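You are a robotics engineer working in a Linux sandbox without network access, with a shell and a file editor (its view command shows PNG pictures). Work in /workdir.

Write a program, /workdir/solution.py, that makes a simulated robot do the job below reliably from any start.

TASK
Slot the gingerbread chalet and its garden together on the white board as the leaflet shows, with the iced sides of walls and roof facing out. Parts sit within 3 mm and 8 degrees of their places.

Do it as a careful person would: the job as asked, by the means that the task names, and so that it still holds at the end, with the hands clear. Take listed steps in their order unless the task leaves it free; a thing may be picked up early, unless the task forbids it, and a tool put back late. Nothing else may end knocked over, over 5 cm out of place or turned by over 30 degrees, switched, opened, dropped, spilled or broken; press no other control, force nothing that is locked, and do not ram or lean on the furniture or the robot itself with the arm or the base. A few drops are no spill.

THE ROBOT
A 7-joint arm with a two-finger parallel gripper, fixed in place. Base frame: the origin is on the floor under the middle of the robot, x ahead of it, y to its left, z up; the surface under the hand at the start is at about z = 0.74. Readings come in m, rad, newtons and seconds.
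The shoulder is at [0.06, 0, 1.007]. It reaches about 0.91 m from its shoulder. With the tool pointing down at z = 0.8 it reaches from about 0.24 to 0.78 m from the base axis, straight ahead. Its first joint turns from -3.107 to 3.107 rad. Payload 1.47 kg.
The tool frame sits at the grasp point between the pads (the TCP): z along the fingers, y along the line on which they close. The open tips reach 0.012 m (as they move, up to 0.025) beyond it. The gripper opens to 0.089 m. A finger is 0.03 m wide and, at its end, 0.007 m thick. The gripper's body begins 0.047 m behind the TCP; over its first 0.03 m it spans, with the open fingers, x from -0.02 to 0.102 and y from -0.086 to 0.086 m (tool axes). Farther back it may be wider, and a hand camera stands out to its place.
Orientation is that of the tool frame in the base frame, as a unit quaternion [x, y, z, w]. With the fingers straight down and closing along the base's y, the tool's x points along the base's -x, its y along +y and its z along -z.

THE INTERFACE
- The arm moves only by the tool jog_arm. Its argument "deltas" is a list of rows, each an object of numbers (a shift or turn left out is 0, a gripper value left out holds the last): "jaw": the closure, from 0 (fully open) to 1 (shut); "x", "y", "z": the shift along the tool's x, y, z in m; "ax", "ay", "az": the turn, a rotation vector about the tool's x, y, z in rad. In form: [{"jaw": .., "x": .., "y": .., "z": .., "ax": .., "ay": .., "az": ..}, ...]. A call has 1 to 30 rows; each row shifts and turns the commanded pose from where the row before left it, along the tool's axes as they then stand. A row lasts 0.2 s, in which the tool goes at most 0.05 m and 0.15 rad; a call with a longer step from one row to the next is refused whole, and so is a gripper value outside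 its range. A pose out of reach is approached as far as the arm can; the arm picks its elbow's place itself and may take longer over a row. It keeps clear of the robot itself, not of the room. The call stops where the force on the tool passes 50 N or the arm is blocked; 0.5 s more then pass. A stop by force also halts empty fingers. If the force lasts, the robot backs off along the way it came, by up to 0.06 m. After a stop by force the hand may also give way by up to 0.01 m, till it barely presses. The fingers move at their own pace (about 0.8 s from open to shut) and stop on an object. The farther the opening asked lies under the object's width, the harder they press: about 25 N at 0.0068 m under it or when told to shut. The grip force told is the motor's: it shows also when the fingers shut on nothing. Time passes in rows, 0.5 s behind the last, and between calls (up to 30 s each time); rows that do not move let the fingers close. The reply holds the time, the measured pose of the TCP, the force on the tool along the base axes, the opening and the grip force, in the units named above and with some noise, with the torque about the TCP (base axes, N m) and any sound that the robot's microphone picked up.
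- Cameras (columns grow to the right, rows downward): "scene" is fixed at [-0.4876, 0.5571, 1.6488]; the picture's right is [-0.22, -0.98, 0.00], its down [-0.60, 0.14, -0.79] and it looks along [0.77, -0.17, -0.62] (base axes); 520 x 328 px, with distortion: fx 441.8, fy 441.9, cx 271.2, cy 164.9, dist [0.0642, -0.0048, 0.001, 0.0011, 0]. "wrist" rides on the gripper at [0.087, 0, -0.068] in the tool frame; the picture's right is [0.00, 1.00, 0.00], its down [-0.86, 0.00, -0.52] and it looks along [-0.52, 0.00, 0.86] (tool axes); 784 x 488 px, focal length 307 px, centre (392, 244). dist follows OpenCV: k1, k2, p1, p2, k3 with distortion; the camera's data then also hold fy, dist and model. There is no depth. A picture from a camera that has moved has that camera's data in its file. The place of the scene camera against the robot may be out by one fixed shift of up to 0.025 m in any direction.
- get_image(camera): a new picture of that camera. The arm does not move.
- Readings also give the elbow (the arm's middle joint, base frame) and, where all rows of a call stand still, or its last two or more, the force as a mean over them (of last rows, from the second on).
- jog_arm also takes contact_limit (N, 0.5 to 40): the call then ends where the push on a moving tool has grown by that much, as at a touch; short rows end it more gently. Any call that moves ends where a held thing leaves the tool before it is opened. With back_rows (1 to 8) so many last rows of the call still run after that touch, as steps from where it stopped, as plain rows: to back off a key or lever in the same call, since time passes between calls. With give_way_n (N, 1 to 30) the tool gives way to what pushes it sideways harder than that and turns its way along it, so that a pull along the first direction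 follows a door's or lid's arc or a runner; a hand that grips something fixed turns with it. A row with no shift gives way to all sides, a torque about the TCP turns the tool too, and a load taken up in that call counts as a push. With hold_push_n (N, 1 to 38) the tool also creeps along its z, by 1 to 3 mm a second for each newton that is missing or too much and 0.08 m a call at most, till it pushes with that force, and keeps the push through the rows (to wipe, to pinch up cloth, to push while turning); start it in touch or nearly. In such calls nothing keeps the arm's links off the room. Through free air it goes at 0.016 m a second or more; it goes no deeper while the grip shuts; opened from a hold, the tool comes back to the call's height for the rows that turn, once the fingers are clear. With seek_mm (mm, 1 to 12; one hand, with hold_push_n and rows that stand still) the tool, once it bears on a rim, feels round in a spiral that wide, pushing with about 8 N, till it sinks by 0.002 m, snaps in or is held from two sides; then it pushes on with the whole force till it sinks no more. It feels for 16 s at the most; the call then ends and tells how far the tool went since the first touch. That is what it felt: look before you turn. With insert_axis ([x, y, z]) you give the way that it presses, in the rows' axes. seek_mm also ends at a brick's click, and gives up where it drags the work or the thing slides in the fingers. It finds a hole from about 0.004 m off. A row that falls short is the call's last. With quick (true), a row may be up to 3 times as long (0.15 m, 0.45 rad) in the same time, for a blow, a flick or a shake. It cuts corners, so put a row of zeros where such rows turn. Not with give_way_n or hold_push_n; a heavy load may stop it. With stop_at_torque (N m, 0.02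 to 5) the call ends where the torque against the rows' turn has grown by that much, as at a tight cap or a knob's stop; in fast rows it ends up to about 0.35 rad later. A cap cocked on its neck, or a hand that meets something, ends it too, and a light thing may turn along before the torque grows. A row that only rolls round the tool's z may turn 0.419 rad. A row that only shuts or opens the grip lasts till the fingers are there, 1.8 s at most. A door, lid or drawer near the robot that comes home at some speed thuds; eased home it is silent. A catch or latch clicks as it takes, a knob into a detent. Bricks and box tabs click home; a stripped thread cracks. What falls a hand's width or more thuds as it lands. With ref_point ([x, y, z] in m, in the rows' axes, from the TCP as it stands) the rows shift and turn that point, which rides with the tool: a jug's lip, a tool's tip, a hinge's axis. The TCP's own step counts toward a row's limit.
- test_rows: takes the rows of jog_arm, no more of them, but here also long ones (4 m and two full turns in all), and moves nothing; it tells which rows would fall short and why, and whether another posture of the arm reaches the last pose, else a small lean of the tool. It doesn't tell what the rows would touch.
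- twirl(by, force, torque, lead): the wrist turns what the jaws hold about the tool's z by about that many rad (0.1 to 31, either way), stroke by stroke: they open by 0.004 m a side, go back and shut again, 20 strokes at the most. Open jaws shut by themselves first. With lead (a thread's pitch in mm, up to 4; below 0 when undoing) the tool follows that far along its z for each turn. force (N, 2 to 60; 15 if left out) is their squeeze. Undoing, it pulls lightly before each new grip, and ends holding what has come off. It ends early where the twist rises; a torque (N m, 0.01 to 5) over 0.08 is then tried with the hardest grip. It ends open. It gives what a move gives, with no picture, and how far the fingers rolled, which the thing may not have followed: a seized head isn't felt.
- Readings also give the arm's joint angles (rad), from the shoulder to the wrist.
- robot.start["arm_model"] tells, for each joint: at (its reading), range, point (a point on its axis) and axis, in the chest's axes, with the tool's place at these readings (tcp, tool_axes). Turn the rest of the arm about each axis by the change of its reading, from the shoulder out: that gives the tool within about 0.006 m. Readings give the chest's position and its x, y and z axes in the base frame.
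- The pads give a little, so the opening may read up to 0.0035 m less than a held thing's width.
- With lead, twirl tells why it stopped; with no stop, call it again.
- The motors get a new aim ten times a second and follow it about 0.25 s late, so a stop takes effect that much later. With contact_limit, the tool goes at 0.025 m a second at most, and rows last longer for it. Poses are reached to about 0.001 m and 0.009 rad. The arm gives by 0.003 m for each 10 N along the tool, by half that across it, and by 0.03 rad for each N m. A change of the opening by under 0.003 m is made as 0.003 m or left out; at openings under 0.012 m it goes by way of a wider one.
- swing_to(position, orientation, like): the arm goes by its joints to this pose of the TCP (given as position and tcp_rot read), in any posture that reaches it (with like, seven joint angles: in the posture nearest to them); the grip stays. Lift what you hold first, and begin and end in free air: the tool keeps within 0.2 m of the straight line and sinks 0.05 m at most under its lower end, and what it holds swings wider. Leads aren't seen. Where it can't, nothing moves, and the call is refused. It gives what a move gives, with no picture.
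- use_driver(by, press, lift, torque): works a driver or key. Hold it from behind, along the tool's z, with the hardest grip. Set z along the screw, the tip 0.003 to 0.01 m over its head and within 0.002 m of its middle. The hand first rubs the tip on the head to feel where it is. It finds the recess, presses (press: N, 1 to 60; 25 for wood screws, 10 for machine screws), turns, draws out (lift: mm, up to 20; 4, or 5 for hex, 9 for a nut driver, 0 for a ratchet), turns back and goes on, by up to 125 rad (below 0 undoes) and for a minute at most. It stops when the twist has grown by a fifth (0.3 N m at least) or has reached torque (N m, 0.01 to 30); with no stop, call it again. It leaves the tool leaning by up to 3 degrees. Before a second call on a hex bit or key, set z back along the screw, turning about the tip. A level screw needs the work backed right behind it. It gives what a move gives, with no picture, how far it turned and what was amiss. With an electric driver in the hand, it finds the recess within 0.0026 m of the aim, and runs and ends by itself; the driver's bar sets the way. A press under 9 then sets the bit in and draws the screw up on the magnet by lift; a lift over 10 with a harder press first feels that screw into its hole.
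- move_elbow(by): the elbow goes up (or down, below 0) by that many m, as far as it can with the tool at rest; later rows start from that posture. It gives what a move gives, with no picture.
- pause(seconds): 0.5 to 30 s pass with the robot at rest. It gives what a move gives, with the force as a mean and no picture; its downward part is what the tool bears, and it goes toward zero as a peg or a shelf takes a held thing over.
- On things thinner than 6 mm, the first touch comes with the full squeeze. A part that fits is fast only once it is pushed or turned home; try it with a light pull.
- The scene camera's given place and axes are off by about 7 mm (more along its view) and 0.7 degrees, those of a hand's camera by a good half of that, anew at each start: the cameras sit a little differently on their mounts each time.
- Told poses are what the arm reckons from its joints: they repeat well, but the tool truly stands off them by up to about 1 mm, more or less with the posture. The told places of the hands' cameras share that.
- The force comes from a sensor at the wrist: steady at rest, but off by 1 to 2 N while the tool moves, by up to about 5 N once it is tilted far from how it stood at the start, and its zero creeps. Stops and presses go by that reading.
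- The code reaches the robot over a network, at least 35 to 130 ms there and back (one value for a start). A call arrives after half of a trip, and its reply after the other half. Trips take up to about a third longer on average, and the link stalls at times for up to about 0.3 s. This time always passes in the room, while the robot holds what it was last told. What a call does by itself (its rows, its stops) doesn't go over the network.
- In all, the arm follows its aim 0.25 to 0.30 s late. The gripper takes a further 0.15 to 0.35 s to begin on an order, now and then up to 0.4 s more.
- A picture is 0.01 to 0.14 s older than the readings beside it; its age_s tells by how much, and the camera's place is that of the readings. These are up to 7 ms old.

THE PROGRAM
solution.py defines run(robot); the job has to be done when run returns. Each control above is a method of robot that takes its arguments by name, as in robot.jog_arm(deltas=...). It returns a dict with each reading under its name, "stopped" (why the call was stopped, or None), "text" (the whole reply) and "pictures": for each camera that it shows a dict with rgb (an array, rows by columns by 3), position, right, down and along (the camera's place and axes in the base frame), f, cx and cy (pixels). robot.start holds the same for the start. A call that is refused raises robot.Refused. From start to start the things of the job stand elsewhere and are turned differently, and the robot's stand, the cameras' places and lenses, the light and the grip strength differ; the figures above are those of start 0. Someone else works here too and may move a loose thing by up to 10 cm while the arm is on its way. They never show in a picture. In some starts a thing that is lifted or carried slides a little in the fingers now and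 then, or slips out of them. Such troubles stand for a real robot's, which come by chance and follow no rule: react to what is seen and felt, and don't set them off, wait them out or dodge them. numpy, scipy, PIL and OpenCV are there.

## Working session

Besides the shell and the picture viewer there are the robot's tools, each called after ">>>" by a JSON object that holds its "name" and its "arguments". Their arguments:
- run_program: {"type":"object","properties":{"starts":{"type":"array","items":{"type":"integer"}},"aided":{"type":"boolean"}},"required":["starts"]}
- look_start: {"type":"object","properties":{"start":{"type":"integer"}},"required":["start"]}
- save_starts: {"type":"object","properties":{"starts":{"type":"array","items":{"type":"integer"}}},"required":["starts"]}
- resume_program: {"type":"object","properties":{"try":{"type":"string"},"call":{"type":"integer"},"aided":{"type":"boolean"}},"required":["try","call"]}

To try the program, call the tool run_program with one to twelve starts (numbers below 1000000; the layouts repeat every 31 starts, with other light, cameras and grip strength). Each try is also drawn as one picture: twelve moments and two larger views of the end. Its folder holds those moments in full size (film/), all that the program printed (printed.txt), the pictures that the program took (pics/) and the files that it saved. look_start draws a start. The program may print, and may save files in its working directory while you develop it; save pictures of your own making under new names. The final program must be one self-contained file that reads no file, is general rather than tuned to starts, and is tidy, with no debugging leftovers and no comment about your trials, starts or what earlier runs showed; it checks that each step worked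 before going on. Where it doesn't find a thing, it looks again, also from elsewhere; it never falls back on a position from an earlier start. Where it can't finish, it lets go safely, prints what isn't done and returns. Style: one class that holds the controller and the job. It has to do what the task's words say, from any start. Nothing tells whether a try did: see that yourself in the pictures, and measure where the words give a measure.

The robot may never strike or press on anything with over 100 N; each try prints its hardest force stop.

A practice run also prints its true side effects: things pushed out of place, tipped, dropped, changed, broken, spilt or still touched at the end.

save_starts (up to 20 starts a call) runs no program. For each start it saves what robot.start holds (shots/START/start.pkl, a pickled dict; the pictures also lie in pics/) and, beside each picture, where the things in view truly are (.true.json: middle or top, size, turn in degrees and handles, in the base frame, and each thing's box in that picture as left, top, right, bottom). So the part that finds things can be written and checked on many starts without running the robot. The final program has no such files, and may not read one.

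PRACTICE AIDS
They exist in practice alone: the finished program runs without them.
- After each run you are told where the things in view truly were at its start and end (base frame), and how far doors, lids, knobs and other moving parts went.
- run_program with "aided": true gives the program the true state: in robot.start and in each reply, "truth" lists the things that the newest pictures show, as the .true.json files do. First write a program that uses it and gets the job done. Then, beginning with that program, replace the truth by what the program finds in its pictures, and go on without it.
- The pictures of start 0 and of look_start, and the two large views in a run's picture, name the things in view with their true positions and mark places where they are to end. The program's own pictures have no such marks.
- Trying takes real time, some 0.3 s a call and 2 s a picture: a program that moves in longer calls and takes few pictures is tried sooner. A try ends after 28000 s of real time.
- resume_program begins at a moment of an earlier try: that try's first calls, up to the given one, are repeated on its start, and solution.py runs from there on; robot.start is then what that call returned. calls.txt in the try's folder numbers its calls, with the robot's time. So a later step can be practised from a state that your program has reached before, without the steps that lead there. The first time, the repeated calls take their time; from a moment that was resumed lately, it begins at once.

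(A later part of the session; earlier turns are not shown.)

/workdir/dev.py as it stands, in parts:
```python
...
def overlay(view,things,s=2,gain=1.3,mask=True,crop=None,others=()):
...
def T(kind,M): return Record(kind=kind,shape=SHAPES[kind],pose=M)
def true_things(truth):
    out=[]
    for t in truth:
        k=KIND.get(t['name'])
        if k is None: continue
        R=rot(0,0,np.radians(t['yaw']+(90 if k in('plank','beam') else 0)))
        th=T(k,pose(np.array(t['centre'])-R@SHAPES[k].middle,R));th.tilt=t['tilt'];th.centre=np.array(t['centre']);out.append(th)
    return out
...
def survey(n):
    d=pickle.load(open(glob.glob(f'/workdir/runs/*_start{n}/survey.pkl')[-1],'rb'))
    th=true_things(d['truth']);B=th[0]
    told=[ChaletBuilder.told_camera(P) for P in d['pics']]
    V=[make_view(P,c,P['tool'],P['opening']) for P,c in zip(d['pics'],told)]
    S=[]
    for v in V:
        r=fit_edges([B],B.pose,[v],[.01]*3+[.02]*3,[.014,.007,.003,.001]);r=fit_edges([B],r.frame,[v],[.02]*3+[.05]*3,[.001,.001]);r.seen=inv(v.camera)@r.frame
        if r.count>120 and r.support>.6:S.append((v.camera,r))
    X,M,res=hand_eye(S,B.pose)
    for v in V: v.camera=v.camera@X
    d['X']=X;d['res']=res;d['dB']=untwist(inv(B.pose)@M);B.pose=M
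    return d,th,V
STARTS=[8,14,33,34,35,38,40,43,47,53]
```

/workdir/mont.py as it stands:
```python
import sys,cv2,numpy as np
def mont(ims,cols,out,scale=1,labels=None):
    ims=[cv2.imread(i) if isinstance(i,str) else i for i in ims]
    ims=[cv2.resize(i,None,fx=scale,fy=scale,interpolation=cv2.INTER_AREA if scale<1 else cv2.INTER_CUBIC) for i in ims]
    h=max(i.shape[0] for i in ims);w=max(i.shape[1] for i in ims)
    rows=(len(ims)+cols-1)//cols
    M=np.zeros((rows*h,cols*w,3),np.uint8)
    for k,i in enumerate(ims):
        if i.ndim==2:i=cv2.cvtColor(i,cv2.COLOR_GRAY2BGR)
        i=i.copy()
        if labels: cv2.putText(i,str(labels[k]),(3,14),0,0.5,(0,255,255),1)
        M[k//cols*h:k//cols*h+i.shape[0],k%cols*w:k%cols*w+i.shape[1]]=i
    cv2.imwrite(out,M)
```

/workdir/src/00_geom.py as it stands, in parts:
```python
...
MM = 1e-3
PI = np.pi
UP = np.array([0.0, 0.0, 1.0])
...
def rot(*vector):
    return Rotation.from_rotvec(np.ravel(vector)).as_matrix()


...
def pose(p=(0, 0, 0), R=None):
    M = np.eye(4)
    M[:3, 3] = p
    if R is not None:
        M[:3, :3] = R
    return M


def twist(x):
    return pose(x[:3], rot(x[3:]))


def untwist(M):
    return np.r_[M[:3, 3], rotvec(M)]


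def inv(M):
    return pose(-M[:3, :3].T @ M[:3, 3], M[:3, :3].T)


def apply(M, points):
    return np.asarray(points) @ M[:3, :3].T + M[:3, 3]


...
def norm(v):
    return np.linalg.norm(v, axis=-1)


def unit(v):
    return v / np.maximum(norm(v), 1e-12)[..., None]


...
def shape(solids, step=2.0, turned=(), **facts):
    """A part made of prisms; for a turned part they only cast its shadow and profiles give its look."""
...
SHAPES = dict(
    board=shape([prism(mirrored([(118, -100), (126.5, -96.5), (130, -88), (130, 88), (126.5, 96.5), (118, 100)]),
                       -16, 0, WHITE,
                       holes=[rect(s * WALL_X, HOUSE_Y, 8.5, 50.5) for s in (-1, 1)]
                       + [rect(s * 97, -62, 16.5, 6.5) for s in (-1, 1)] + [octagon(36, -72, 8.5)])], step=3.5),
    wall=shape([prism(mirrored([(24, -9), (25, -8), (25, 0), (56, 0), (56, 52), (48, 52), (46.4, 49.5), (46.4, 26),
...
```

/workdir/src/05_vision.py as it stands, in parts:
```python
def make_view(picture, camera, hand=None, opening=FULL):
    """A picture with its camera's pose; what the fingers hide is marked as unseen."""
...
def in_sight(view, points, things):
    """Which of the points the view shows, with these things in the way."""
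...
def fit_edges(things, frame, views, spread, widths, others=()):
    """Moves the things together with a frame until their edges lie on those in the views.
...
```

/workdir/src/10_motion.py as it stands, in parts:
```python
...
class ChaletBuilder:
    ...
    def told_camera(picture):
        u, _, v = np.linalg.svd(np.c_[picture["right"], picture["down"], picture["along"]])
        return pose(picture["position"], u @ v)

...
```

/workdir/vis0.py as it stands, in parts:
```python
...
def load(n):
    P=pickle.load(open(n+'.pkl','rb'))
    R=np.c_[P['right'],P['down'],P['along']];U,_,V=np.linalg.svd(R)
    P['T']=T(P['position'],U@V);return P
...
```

```bash
cd /workdir && python3 - <<'E'
exec(open('/workdir/dev.py').read())
for n in (8,14):
  d=pickle.load(open(glob.glob(f'/workdir/runs/*_start{n}/survey.pkl')[-1],'rb'))
  th=true_things(d['truth']);B=th[0]
  V=[make_view(P,ChaletBuilder.told_camera(P),P['tool'],P['opening']) for P in d['pics']]
  for v in V:
    r=fit_edges([B],B.pose,[v],[.01]*3+[.02]*3,[.014,.007,.003,.001]);print(r.count,r.support,v.seen.mean(),untwist(inv(B.pose)@r.frame)*1000)
  cv2.imwrite('v/a.png',overlay(V[0],th,1))
E
```

```text
336 0.9410029498525073 0.8297873452659752 [-4.72  7.22  4.24  3.14  6.37  1.95]
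320 0.9566563467492261 0.831078537972566 [-5.96 -5.11  2.78 -6.69  4.67  0.37]
214 0.9032258064516129 0.8294344889595182 [-7.6  -3.46  7.51 -3.74 18.66  1.65]
32 0.8857142857142857 0.829392668952827 [-10.76  -0.02   3.87   1.91   6.58  -0.27]
336 0.9262536873156342 0.830098381565741 [ 6.77  5.58  6.15  4.95 -4.76  2.99]
358 0.9362880886426593 0.8316666318166611 [ 8.18  6.87  5.48  2.53 -3.62  2.48]
190 0.8911917098445595 0.8319489168618267 [ 3.09 10.02  6.24 -5.57  9.3   0.55]
337 0.9176470588235294 0.8313059342589495 [ 1.82 -0.09  4.45 -3.23 -2.99 -1.57]
316 0.9341692789968652 0.830817162930746 [-0.96  1.45  4.01  3.97 -0.98 -1.18]
278 0.9359430604982206 0.831366050518568 [ 0.24  2.45  3.   -5.59 -3.35 -1.46]
121 0.9516129032258065 0.8328245232519237 [ 1.06  2.81  2.68  0.41  7.66 -2.86]
326 0.9118541033434651 0.8323932544329207 [-1.17 -2.57  4.05 -1.13  2.32 -2.  ]
325 0.75 0.8293064151890265 [-2.34 -2.37  4.65 -5.6   3.67 -2.74]
262 0.9471698113207547 0.8333943208430913 [-0.39 -4.16  4.44 -3.36  1.65 -2.16]
```

View /workdir/v/a.png

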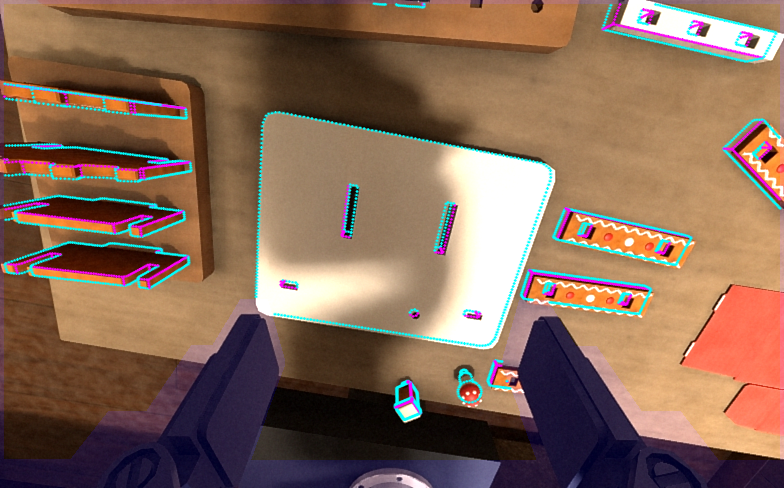

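```bash
cd /workdir && sed -i 's/r=fit_edges(\[B\],r.frame/r=fit_edges(moved([B],r.change),r.frame/' dev.py && cat > t1.py <<'E'
exec(open('/workdir/dev.py').read())
st={};col={}
for n in STARTS:
    d,th,V=survey(n)
    print(n,untwist(d['X'])*1000,d['dB']*1000,np.round(d['res'],1))
    for t in th[1:]:
        if t.tilt or t.kind in('chimney','toadstool'): continue
        r=fit_edges([t],t.pose,V,[.005,.005,.002,.002,.002,.03],[.004,.002,.001],[o for o in th if o is not t])
        st.setdefault(t.kind,[]).append(np.r_[untwist(inv(t.pose)@r.frame)*1000,r.support*100]);t.pose=r.frame
for k,v in st.items(): print(k,np.mean(v,0),np.std(v,0),np.min(v,0)[-1])
E
python3 t1.py
```

```text
8 [ 3.72  4.53  5.14 -5.39  4.26  5.6 ] [ 1.1   0.21  1.57 -0.28  0.24 -2.21] [0.4 0.4 2.3 0.1 0.6 1.5]
14 [-1.72 -0.8   3.09  2.66 -0.36 -7.04] [-0.4  -0.21  0.89 -0.51  0.19  4.79] [0.7 0.5 1.4 1.3 0.7 0.8 0.6]
33 [ 1.64  2.57 -6.24  3.54 -2.47  1.16] [ 1.17  0.36  1.14  0.21 -0.77  5.83] [0.4 0.7 1.7 1.2 0.8 1.1 1.5 1.1]
34 [-1.42  0.14  5.46 -6.55 -2.88 10.56] [ 0.64 -0.12  0.74 -0.35 -0.2  -7.12] [0.5 0.5 0.4 0.6 0.5 0.2 1.1 0.4]
35 [ 5.05  2.47 -2.87 -3.68  4.79 -2.04] [ 1.15 -0.25  0.11 -0.91 -0.59 -4.1 ] [0.3 0.6 1.4 0.5 0.7 0.6 0.5 2. ]
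38 [ 1.25  4.02  1.52 -6.72 -0.56 15.41] [ 0.35 -1.16  1.04 -0.37 -0.63  0.91] [1.4 0.7 1.4 0.8 1.  1.3 0.7 1.3]
40 [-0.59  4.33 -3.24  5.4  -6.17 -1.55] [-0.3   0.28  0.39  0.23 -0.06 -6.81] [0.3 0.3 0.6 0.3 0.5 0.3 0.7 0.5]
43 [ 0.78  0.7  -1.23 -1.67 -3.24 -9.35] [-0.23  0.74  0.91  0.5  -0.3  -4.68] [0.4 0.8 0.9 0.4 0.4 1.3 0.7]
47 [ 1.8  -4.56  7.74  8.09 -2.16  1.96] [ 0.05  0.32  0.73  0.58  0.17 -5.62] [0.3 0.9 1.5 1.1 0.7 0.8 2.  0.7]
53 [-4.08 -3.26 -2.48 -1.86 -2.41 10.98] [-0.32 -0.19  0.71 -0.54 -0.15  4.  ] [0.5 0.4 1.2 1.  0.7 1.3 1.5]
wall [ 0.39 -0.25  0.24 -1.42 -0.28  1.58 85.94] [0.53 0.45 0.53 1.24 0.43 5.46 4.65] 75.73872472783826
gable [ 0.37  0.12 -0.06  1.54 -0.12 -1.19 80.24] [0.62 0.55 0.75 3.34 0.47 6.46 6.36] 64.32964329643296
plank [-0.23  0.16  0.24 -0.02 -0.83 -1.31 83.93] [0.61 0.71 0.42 0.47 0.94 5.23 7.27] 59.642401021711365
beam [ 0.26  0.19  0.67 -0.17 -0.38 -3.86 91.27] [0.75 0.85 0.48 1.47 0.57 3.32 4.77] 79.15690866510539
red_fir [  0.39  -0.     1.01   2.43   0.09 -13.29  84.36] [0.78 0.38 0.76 0.78 0.66 6.24 3.27] 77.47957992998833
white_fir [  0.49   0.05   0.46   2.44  -0.72 -17.39  67.98] [0.86 0.43 0.69 1.16 0.64 9.61 4.73] 59.52023988005997
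```

```bash
cd /workdir && cat >> dev.py <<'E'
def old(n):
    P=pickle.load(open('/workdir/runs/'+n+'.pkl','rb'));x=np.load('/workdir/x1.npy');B=T('board',np.load('/workdir/B1.npy'))
    v=make_view(P,ChaletBuilder.told_camera(P)@twist(x[:6]))
    r=fit_edges([B],v.camera,[v],[.0007]*3+[.002]*3,[.002,.001])
    if r.count>40: v.camera=inv(r.change)@v.camera
    return v
E
python3 -c "
from mont import mont
mont(['runs/009_start1/flat%d.png'%k for k in range(5)]+['runs/005_start1/chim.png'],2,'v/a.png',1)"
```

```text
(no output)
```

View /workdir/v/a.png

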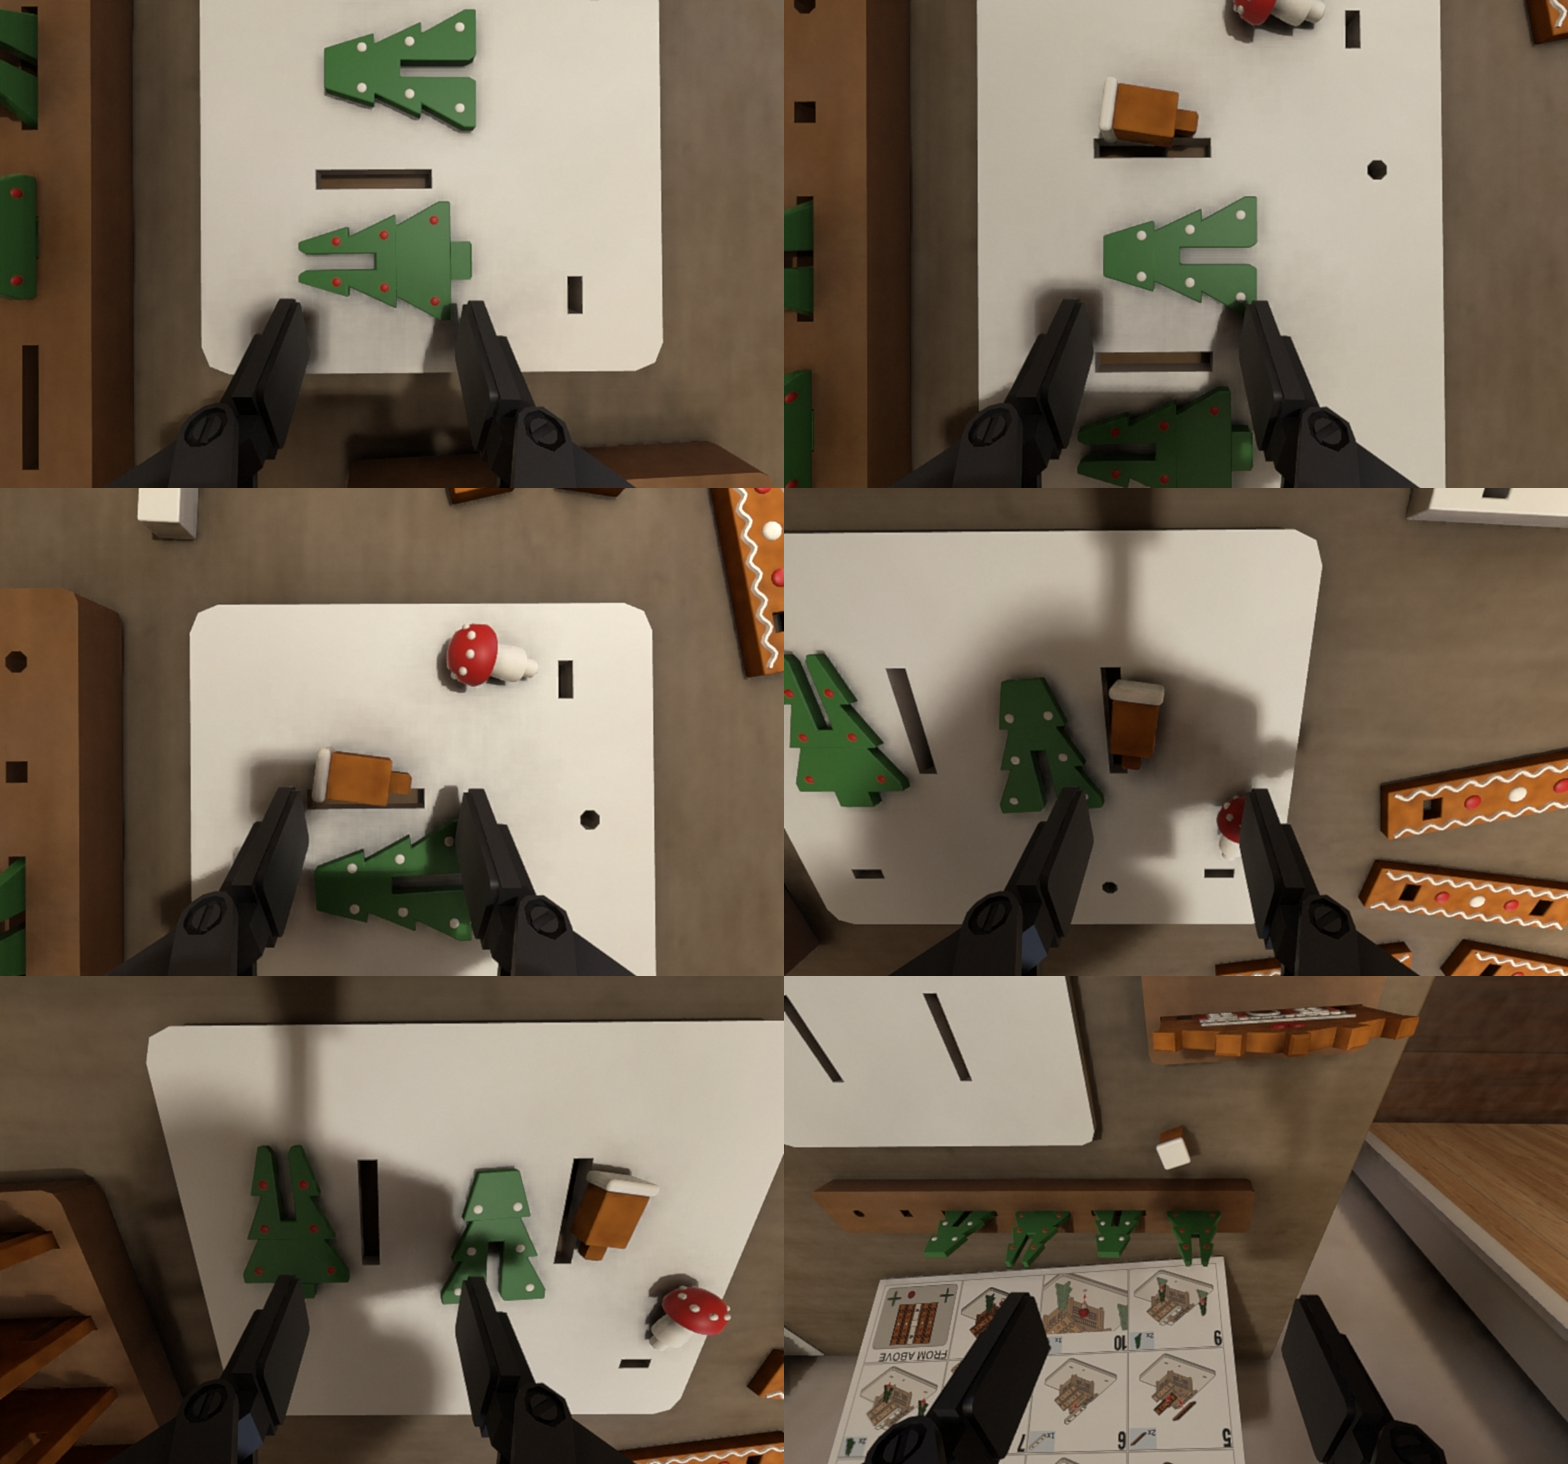

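```bash
cd /workdir && cat >> dev.py <<'E'
def back(v,uv,z):
    d=v.camera[:3,:3]@np.r_[(np.array(uv)-v.centre)/v.f,1];return v.camera[:3,3]+d*(z-v.camera[2,3])/d[2]
def lying(v,foot,top,z0,z1=None):
    a,b=back(v,foot,z0),back(v,top,z1 or z0);z=unit(b-a);x=unit(np.cross(UP,z));return pose(a,np.c_[x,np.cross(z,x),z])
def refit(t,V,spread=[.003]*3+[.05]*3,widths=[.003,.002,.001,.001],others=()):
    r=fit_edges([t],t.pose,V,spread,widths,others);t.pose=r.frame;return r
E
cat > t2.py <<'E'
exec(open('/workdir/dev.py').read())
V=[old('009_start1/flat%d'%k) for k in range(5)];zb=np.load('B1.npy')[2,3]
red=T('red_fir',lying(V[0],(450,260),(299,261),zb+.003));wh=T('white_fir',lying(V[1],(472,249),(320,256),zb+.003))
ch=T('chimney',lying(V[1],(392,123),(318,110),zb+.009,zb+.0105));to=T('toadstool',lying(V[2],(520,178),(450,166),zb+.006,zb+.014))
ims=[]
for t,vs in ((red,[0,3,4]),(wh,[0,1,4]),(ch,[1,2,4]),(to,[1,2,4])):
    r=refit(t,[V[k] for k in vs]);print(t.kind,r.support,(t.pose[2,3]-zb)*1000,t.pose[2,:3])
    s=3 if 'fir' in t.kind else 4
    ims+=[overlay(V[k],[t],s,1.2,crop=(540,400)) for k in vs]
mont(ims,3,'v/a.png')
E
python3 t2.py
```

```text
red_fir 0.8689883913764511 1.258704433776625 [0. 1. 0.]
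white_fir 0.6268412438625205 1.6358062571991683 [0. 1. 0.]
chimney 0.6558139534883721 4.332258082777596 [0.03 1.   0.02]
toadstool 0.5185185185185185 6.183145667786216 [0.   0.96 0.26]
```

View /workdir/v/a.png

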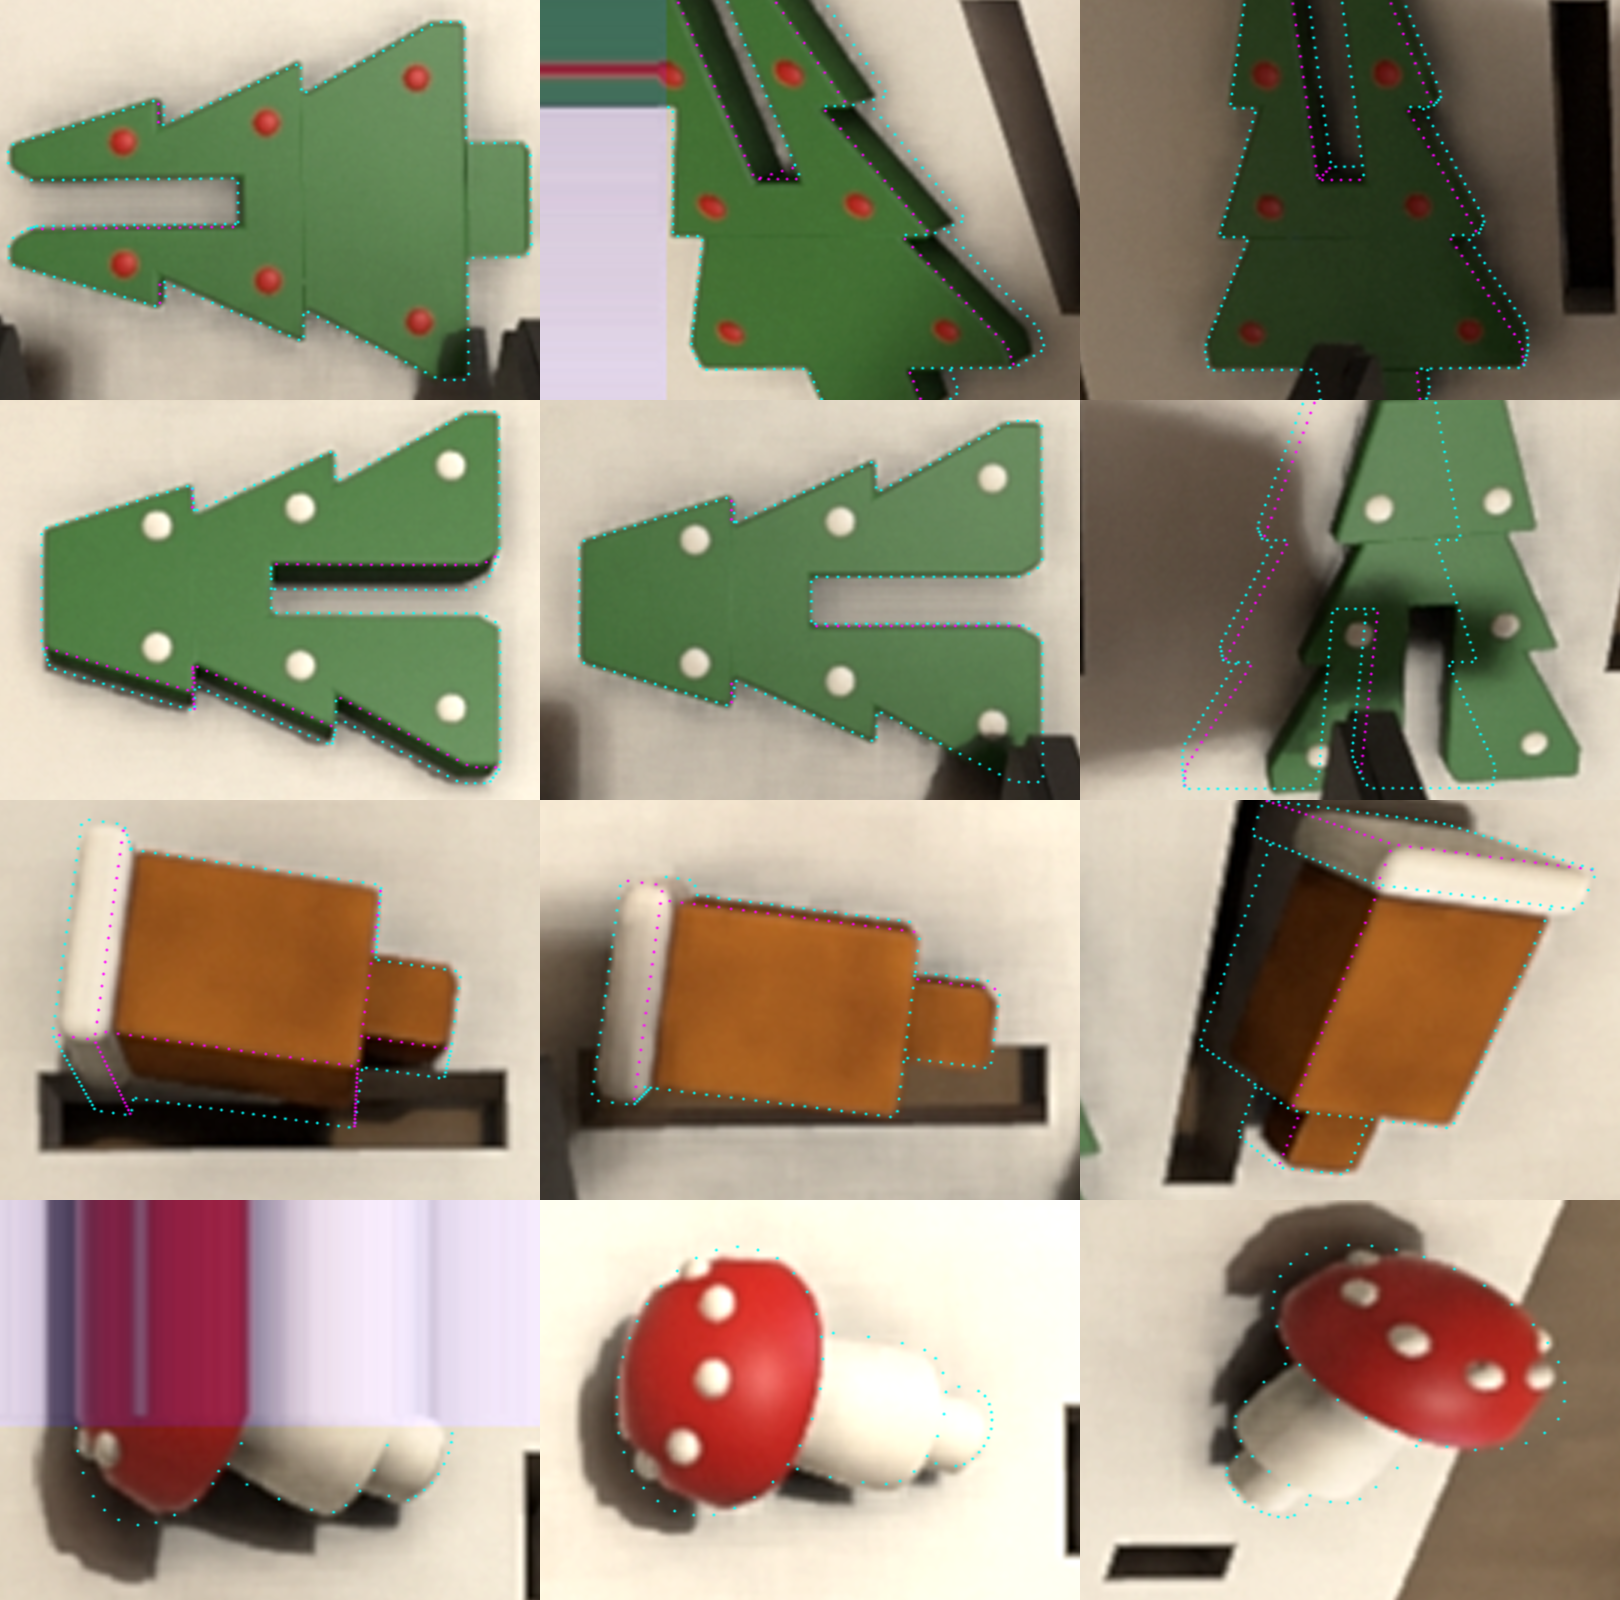

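```bash
cd /workdir && cat > t2.py <<'E'
exec(open('/workdir/dev.py').read())
def near(V,t,n=2):
    c=apply(t.pose,t.shape.middle)
    ok=[v for v in V if in_sight(v,apply(t.pose,t.shape.points),[]).mean()>.9]
    return sorted(ok,key=lambda v:norm(v.camera[:3,3]-c))[:n]
ims=[]
for n,k in ((34,12),(34,11),(53,13),(14,14),(33,14),(40,14),(14,15),(34,15),(33,15)):
    d,th,V=survey(n);t=th[k];o=[x for x in th if x is not t]
    r=refit(t,V,[.005,.005,.002,.002,.002,.03],others=o);print(n,t.kind,r.support,t.pose[2,3])
    ims+=[overlay(v,[t],4 if 'fir' in t.kind else 6,1.5,crop=(400,330),others=o) for v in near(V,t)]
mont(ims,4,'v/a.png')
E
python3 t2.py
```

```text
34 red_fir 0.8212765957446808 0.7624165326658884
34 white_fir 0.6881827209533267 0.752306070847247
53 white_fir 0.6725197541703248 0.7522547892991096
14 chimney 0.8973172987974098 0.7493228651717571
33 chimney 0.8604651162790697 0.7494405046864088
40 chimney 0.8912820512820513 0.7485400863711684
14 toadstool 0.864 0.7483924577300428
34 toadstool 0.9220055710306406 0.7477144336968637
33 toadstool 0.8325123152709359 0.7474043878686937
```

View /workdir/v/a.png

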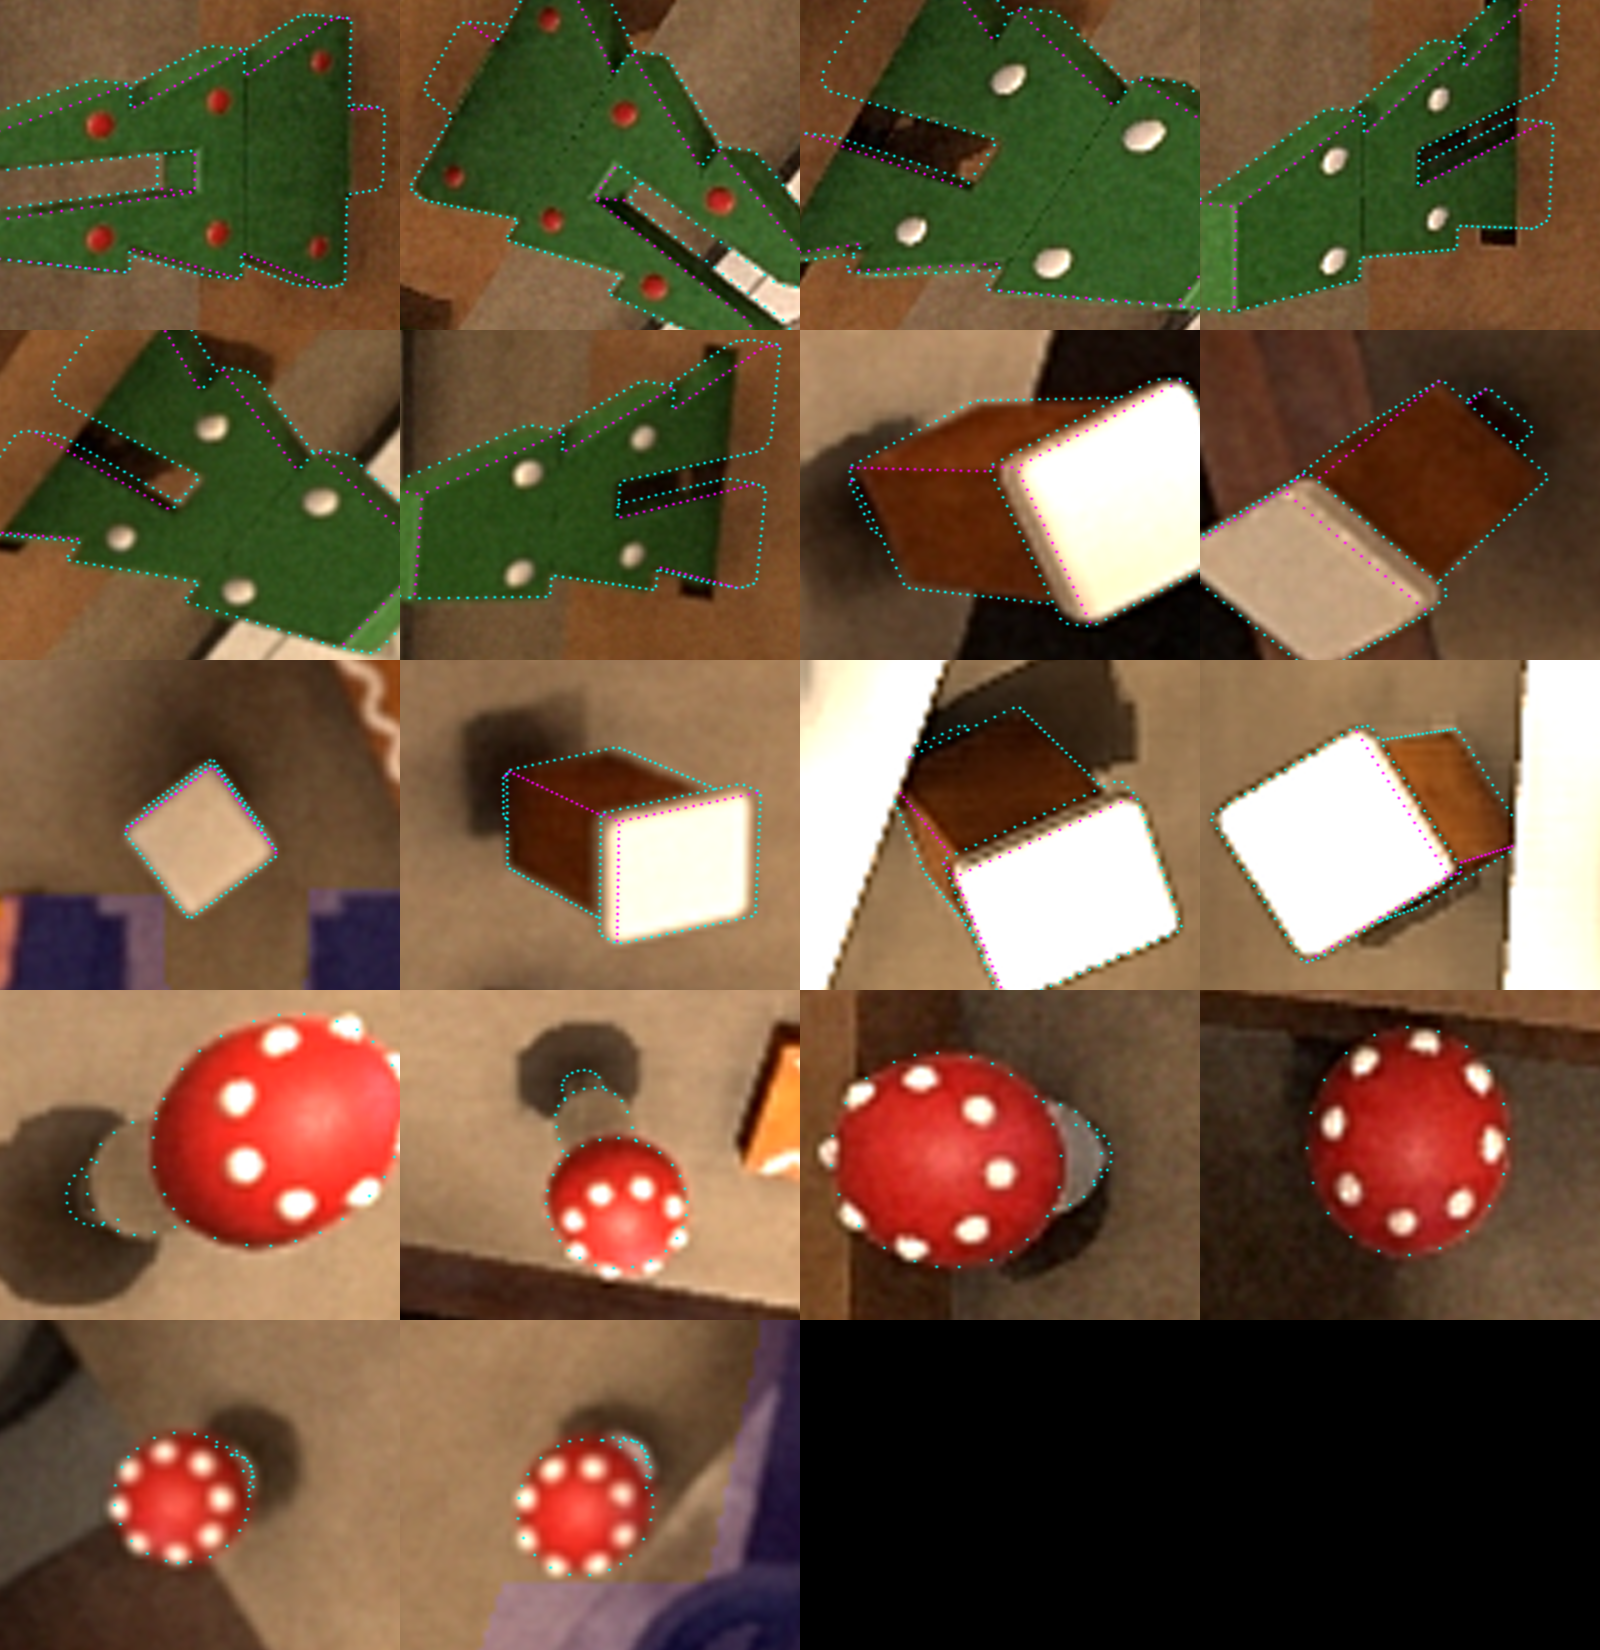

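```bash
cd /workdir && cat > t2.py <<'E'
exec(open('/workdir/dev.py').read())
zb=np.load('B1.npy')[2,3]
V=[old('008_start1/flat%d'%k) for k in range(4)]
R=lambda yaw,s:rot(0,0,np.radians(yaw))@rot(-s*PI/2,0,0)
ims=[]
for kind,c,yaw,k in (('wall',[.526,-.013],-88,0),('gable',[.484,-.145],-87,1)):
    best=None
    for dy in np.arange(-8,9,2)*MM:
      for fl in (0,180):
        Rm=R(yaw+fl,1);t=T(kind,pose(np.r_[c,zb+.004]-Rm@(SHAPES[kind].middle+[0,0,dy]),Rm))
        r=refit(t,[V[k]],[.004,.0005,.004,.003,.05,.003],[.005,.003,.001])
        if best is None or r.support>best[0]:best=(r.support,t)
    t=best[1];r=refit(t,V,[.003]*3+[.03]*3);print(kind,r.support,(t.pose[2,3]-zb)*1000)
    ims+=[overlay(v,[t],3,1.3,crop=(800,560)) for v in (V[k],V[2],V[3])]
mont([ims[i] for i in (0,3,1,4,2,5)],2,'v/a.png')
E
python3 t2.py; grep -n "" runs/008_start1/printed.txt | head -20; grep -h "" runs/009_start1/printed.txt | head -30; cat e6.py e7.py | head -70
```

```text
wall 0.6976047904191617 1.8423848003402687
gable 0.7581521739130435 1.226765930518403
1:STOP stopped in row 24: the force on the tool changed by as much as was asked; the commanded pose now lies on the row's line, as far along as the tool got
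2:0.089 0.012700000000000045 [-0.4, 0.0, 0.3]
3:STOP stopped in row 14: the force on the tool changed by as much as was asked; the commanded pose now lies on the row's line, as far along as the tool got
4:0.06 0.021399999999999975 [-0.5, 0.2, 1.3]
5:STOP stopped in row 11: the force on the tool changed by as much as was asked; the commanded pose now lies on the row's line, as far along as the tool got
6:0.031 0.0252 [-0.3, 0.3, 0.4]
7:STOP stopped in row 10: the force on the tool changed by as much as was asked; the commanded pose now lies on the row's line, as far along as the tool got
8:0.018 0.025599999999999956 [-0.1, 0.2, 0.2]
9:STOP stopped in row 11: the force on the tool changed by as much as was asked; the commanded pose now lies on the row's line, as far along as the tool got
10:0.008 0.025399999999999978 [-0.2, 0.1, 0.1]
11:0.0064 27.0 [-0.2, 0.2, 0.0]
12:0.0064 27.1 [-0.3, 0.1, -0.3]
13:0.0064 27.5 [-0.2, -0.1, 0.1]
14:0.006 27.5 [-0.2, 0.0, -0.6]
0.0043 26.3 [-0.1, 0.1, 0.2]
0.0048 26.7 [0.0, 0.0, 0.2]
0.0148 27.4 [-0.1, -0.1, 0.1]
SHORT [-0.0333  0.0011 -0.0151] ing: 0.0596
finger_force: 0.1
joint angles: [-0.073, 1.419, -0.541, 0.429, 0.218, 2.307, 0.815]
elbow: [0.3543, -0.049, 1.007]
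out of reach, approached as far as the arm can: row 5 (row 5: the arm is stretched; short by 0.006 m and 0.0 rad)
joints allow a turn about the tool's z of: [2.269, -4.014]

0.0204 28.2 [-0.3, 0.0, 0.6]
def run(robot):
    np.set_printoptions(precision=4,suppress=True,linewidth=150)
    a=Arm(robot)
    tr={t['name']:t for t in robot.start['truth']}
    b=tr['gingerbread board']['centre']
    var={(0.45,-0.08):0,(0.39,-0.08):1,(0.45,0.08):2}[(round(b[0],2),round(b[1],2))]
    a.swing([0.45,-0.08,0.95],down(np.radians(180)),like=[0,0,0,1.5,0,1.5,0])
    for n,W in (('gingerbread chimney',0.021),('marzipan toadstool',0.026)):
        t=tr[n];c=t['centre'];yaw=(t['yaw']-135)%90+135
        if W>0.025: yaw=100 if var!=0 else 180
        R=down(np.radians(yaw))
        a.move([c[0],c[1],0.92],R,jaw=0.55)
        zg=0.74+0.0252+(0.017 if W<0.025 else 0.020)
        a.move([c[0],c[1],zg],R,step=0.02)
        if var==0:
            o=a.jaw(0.0); print(n,o['opening'],o['finger_force'],o['ft_force'])
        else:
            w=W+0.002
            while True:
                o=a.jaw(w); o=a.take(robot.pause(seconds=0.5)); print(n,round(w,4),o['opening'],o['finger_force'],o['ft_force'])
                if o['finger_force']>2 or w<0.012: break
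                w-=0.003
        o=a.move([c[0],c[1],0.86],R,step=0.01);print(o['opening'],o['finger_force'])
        a.pic(f'held{a.n}'); a.n+=1
        a.move([c[0],c[1],zg+(0.02 if var==2 else 0.0003)],R,step=0.01)
        o=a.jaw(0.04); print([l for l in o['text'].split('\n') if 'sound' in l or 'hear' in l])
        a.move([c[0],c[1],0.92],R,step=0.02)
def run(robot):
    np.set_printoptions(precision=1,suppress=True,linewidth=170)
    a=Arm(robot);rng=np.random.default_rng(0)
    L=open('log.txt','w')
    a.swing([0.45,-0.08,0.95],down(np.radians(180)),like=[0,0,0,1.5,0,1.5,0])
    f=lambda t:str((a.mp-t)*1000)
    for k in range(6):
        t=np.array([0.48,-0.08,0.88])+rng.uniform(-.08,.08,3)*[1,1,.2]
        a.move(t,down(np.radians(180+rng.uniform(-90,90)))); s='A '+f(t)
        for i in range(5):
            a.move(a.p+(t-a.mp)); s+=f(t)
        print(s,file=L)
        s='  down '
        for i in range(5):
            t=t-[0,0,.003]; a.move(a.p-[0,0,.003],step=.001,contact_limit=5); s+=f(t)
        print(s,file=L)
        s='  pause '
        for i in range(2): a.take(robot.pause(seconds=2)); s+=f(t)
        print(s,file=L)
        s='  bounce '
        for i in range(5):
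            g=a.p+(t-a.mp)*0.7
            r1=a.rows(g+[0,0,.006],a.R,step=.003);a.p=g+[0,0,.006];r2=a.rows(g,a.R,step=.002);a.p=g
            a.take(robot.jog_arm(deltas=r1+r2)); s+=f(t)
        print(s,file=L)
    a.move([0.45,-0.08,0.95],down(np.radians(90)))
    for h in (45,20,0,-20,-40,0,90,180,270,330,360,380):
        o=a.move([0.45,-0.0,0.95],down(np.radians(h))); print(h,np.array(o['joint angles']),np.array(o['elbow'])*100,o['t'],file=L)
```

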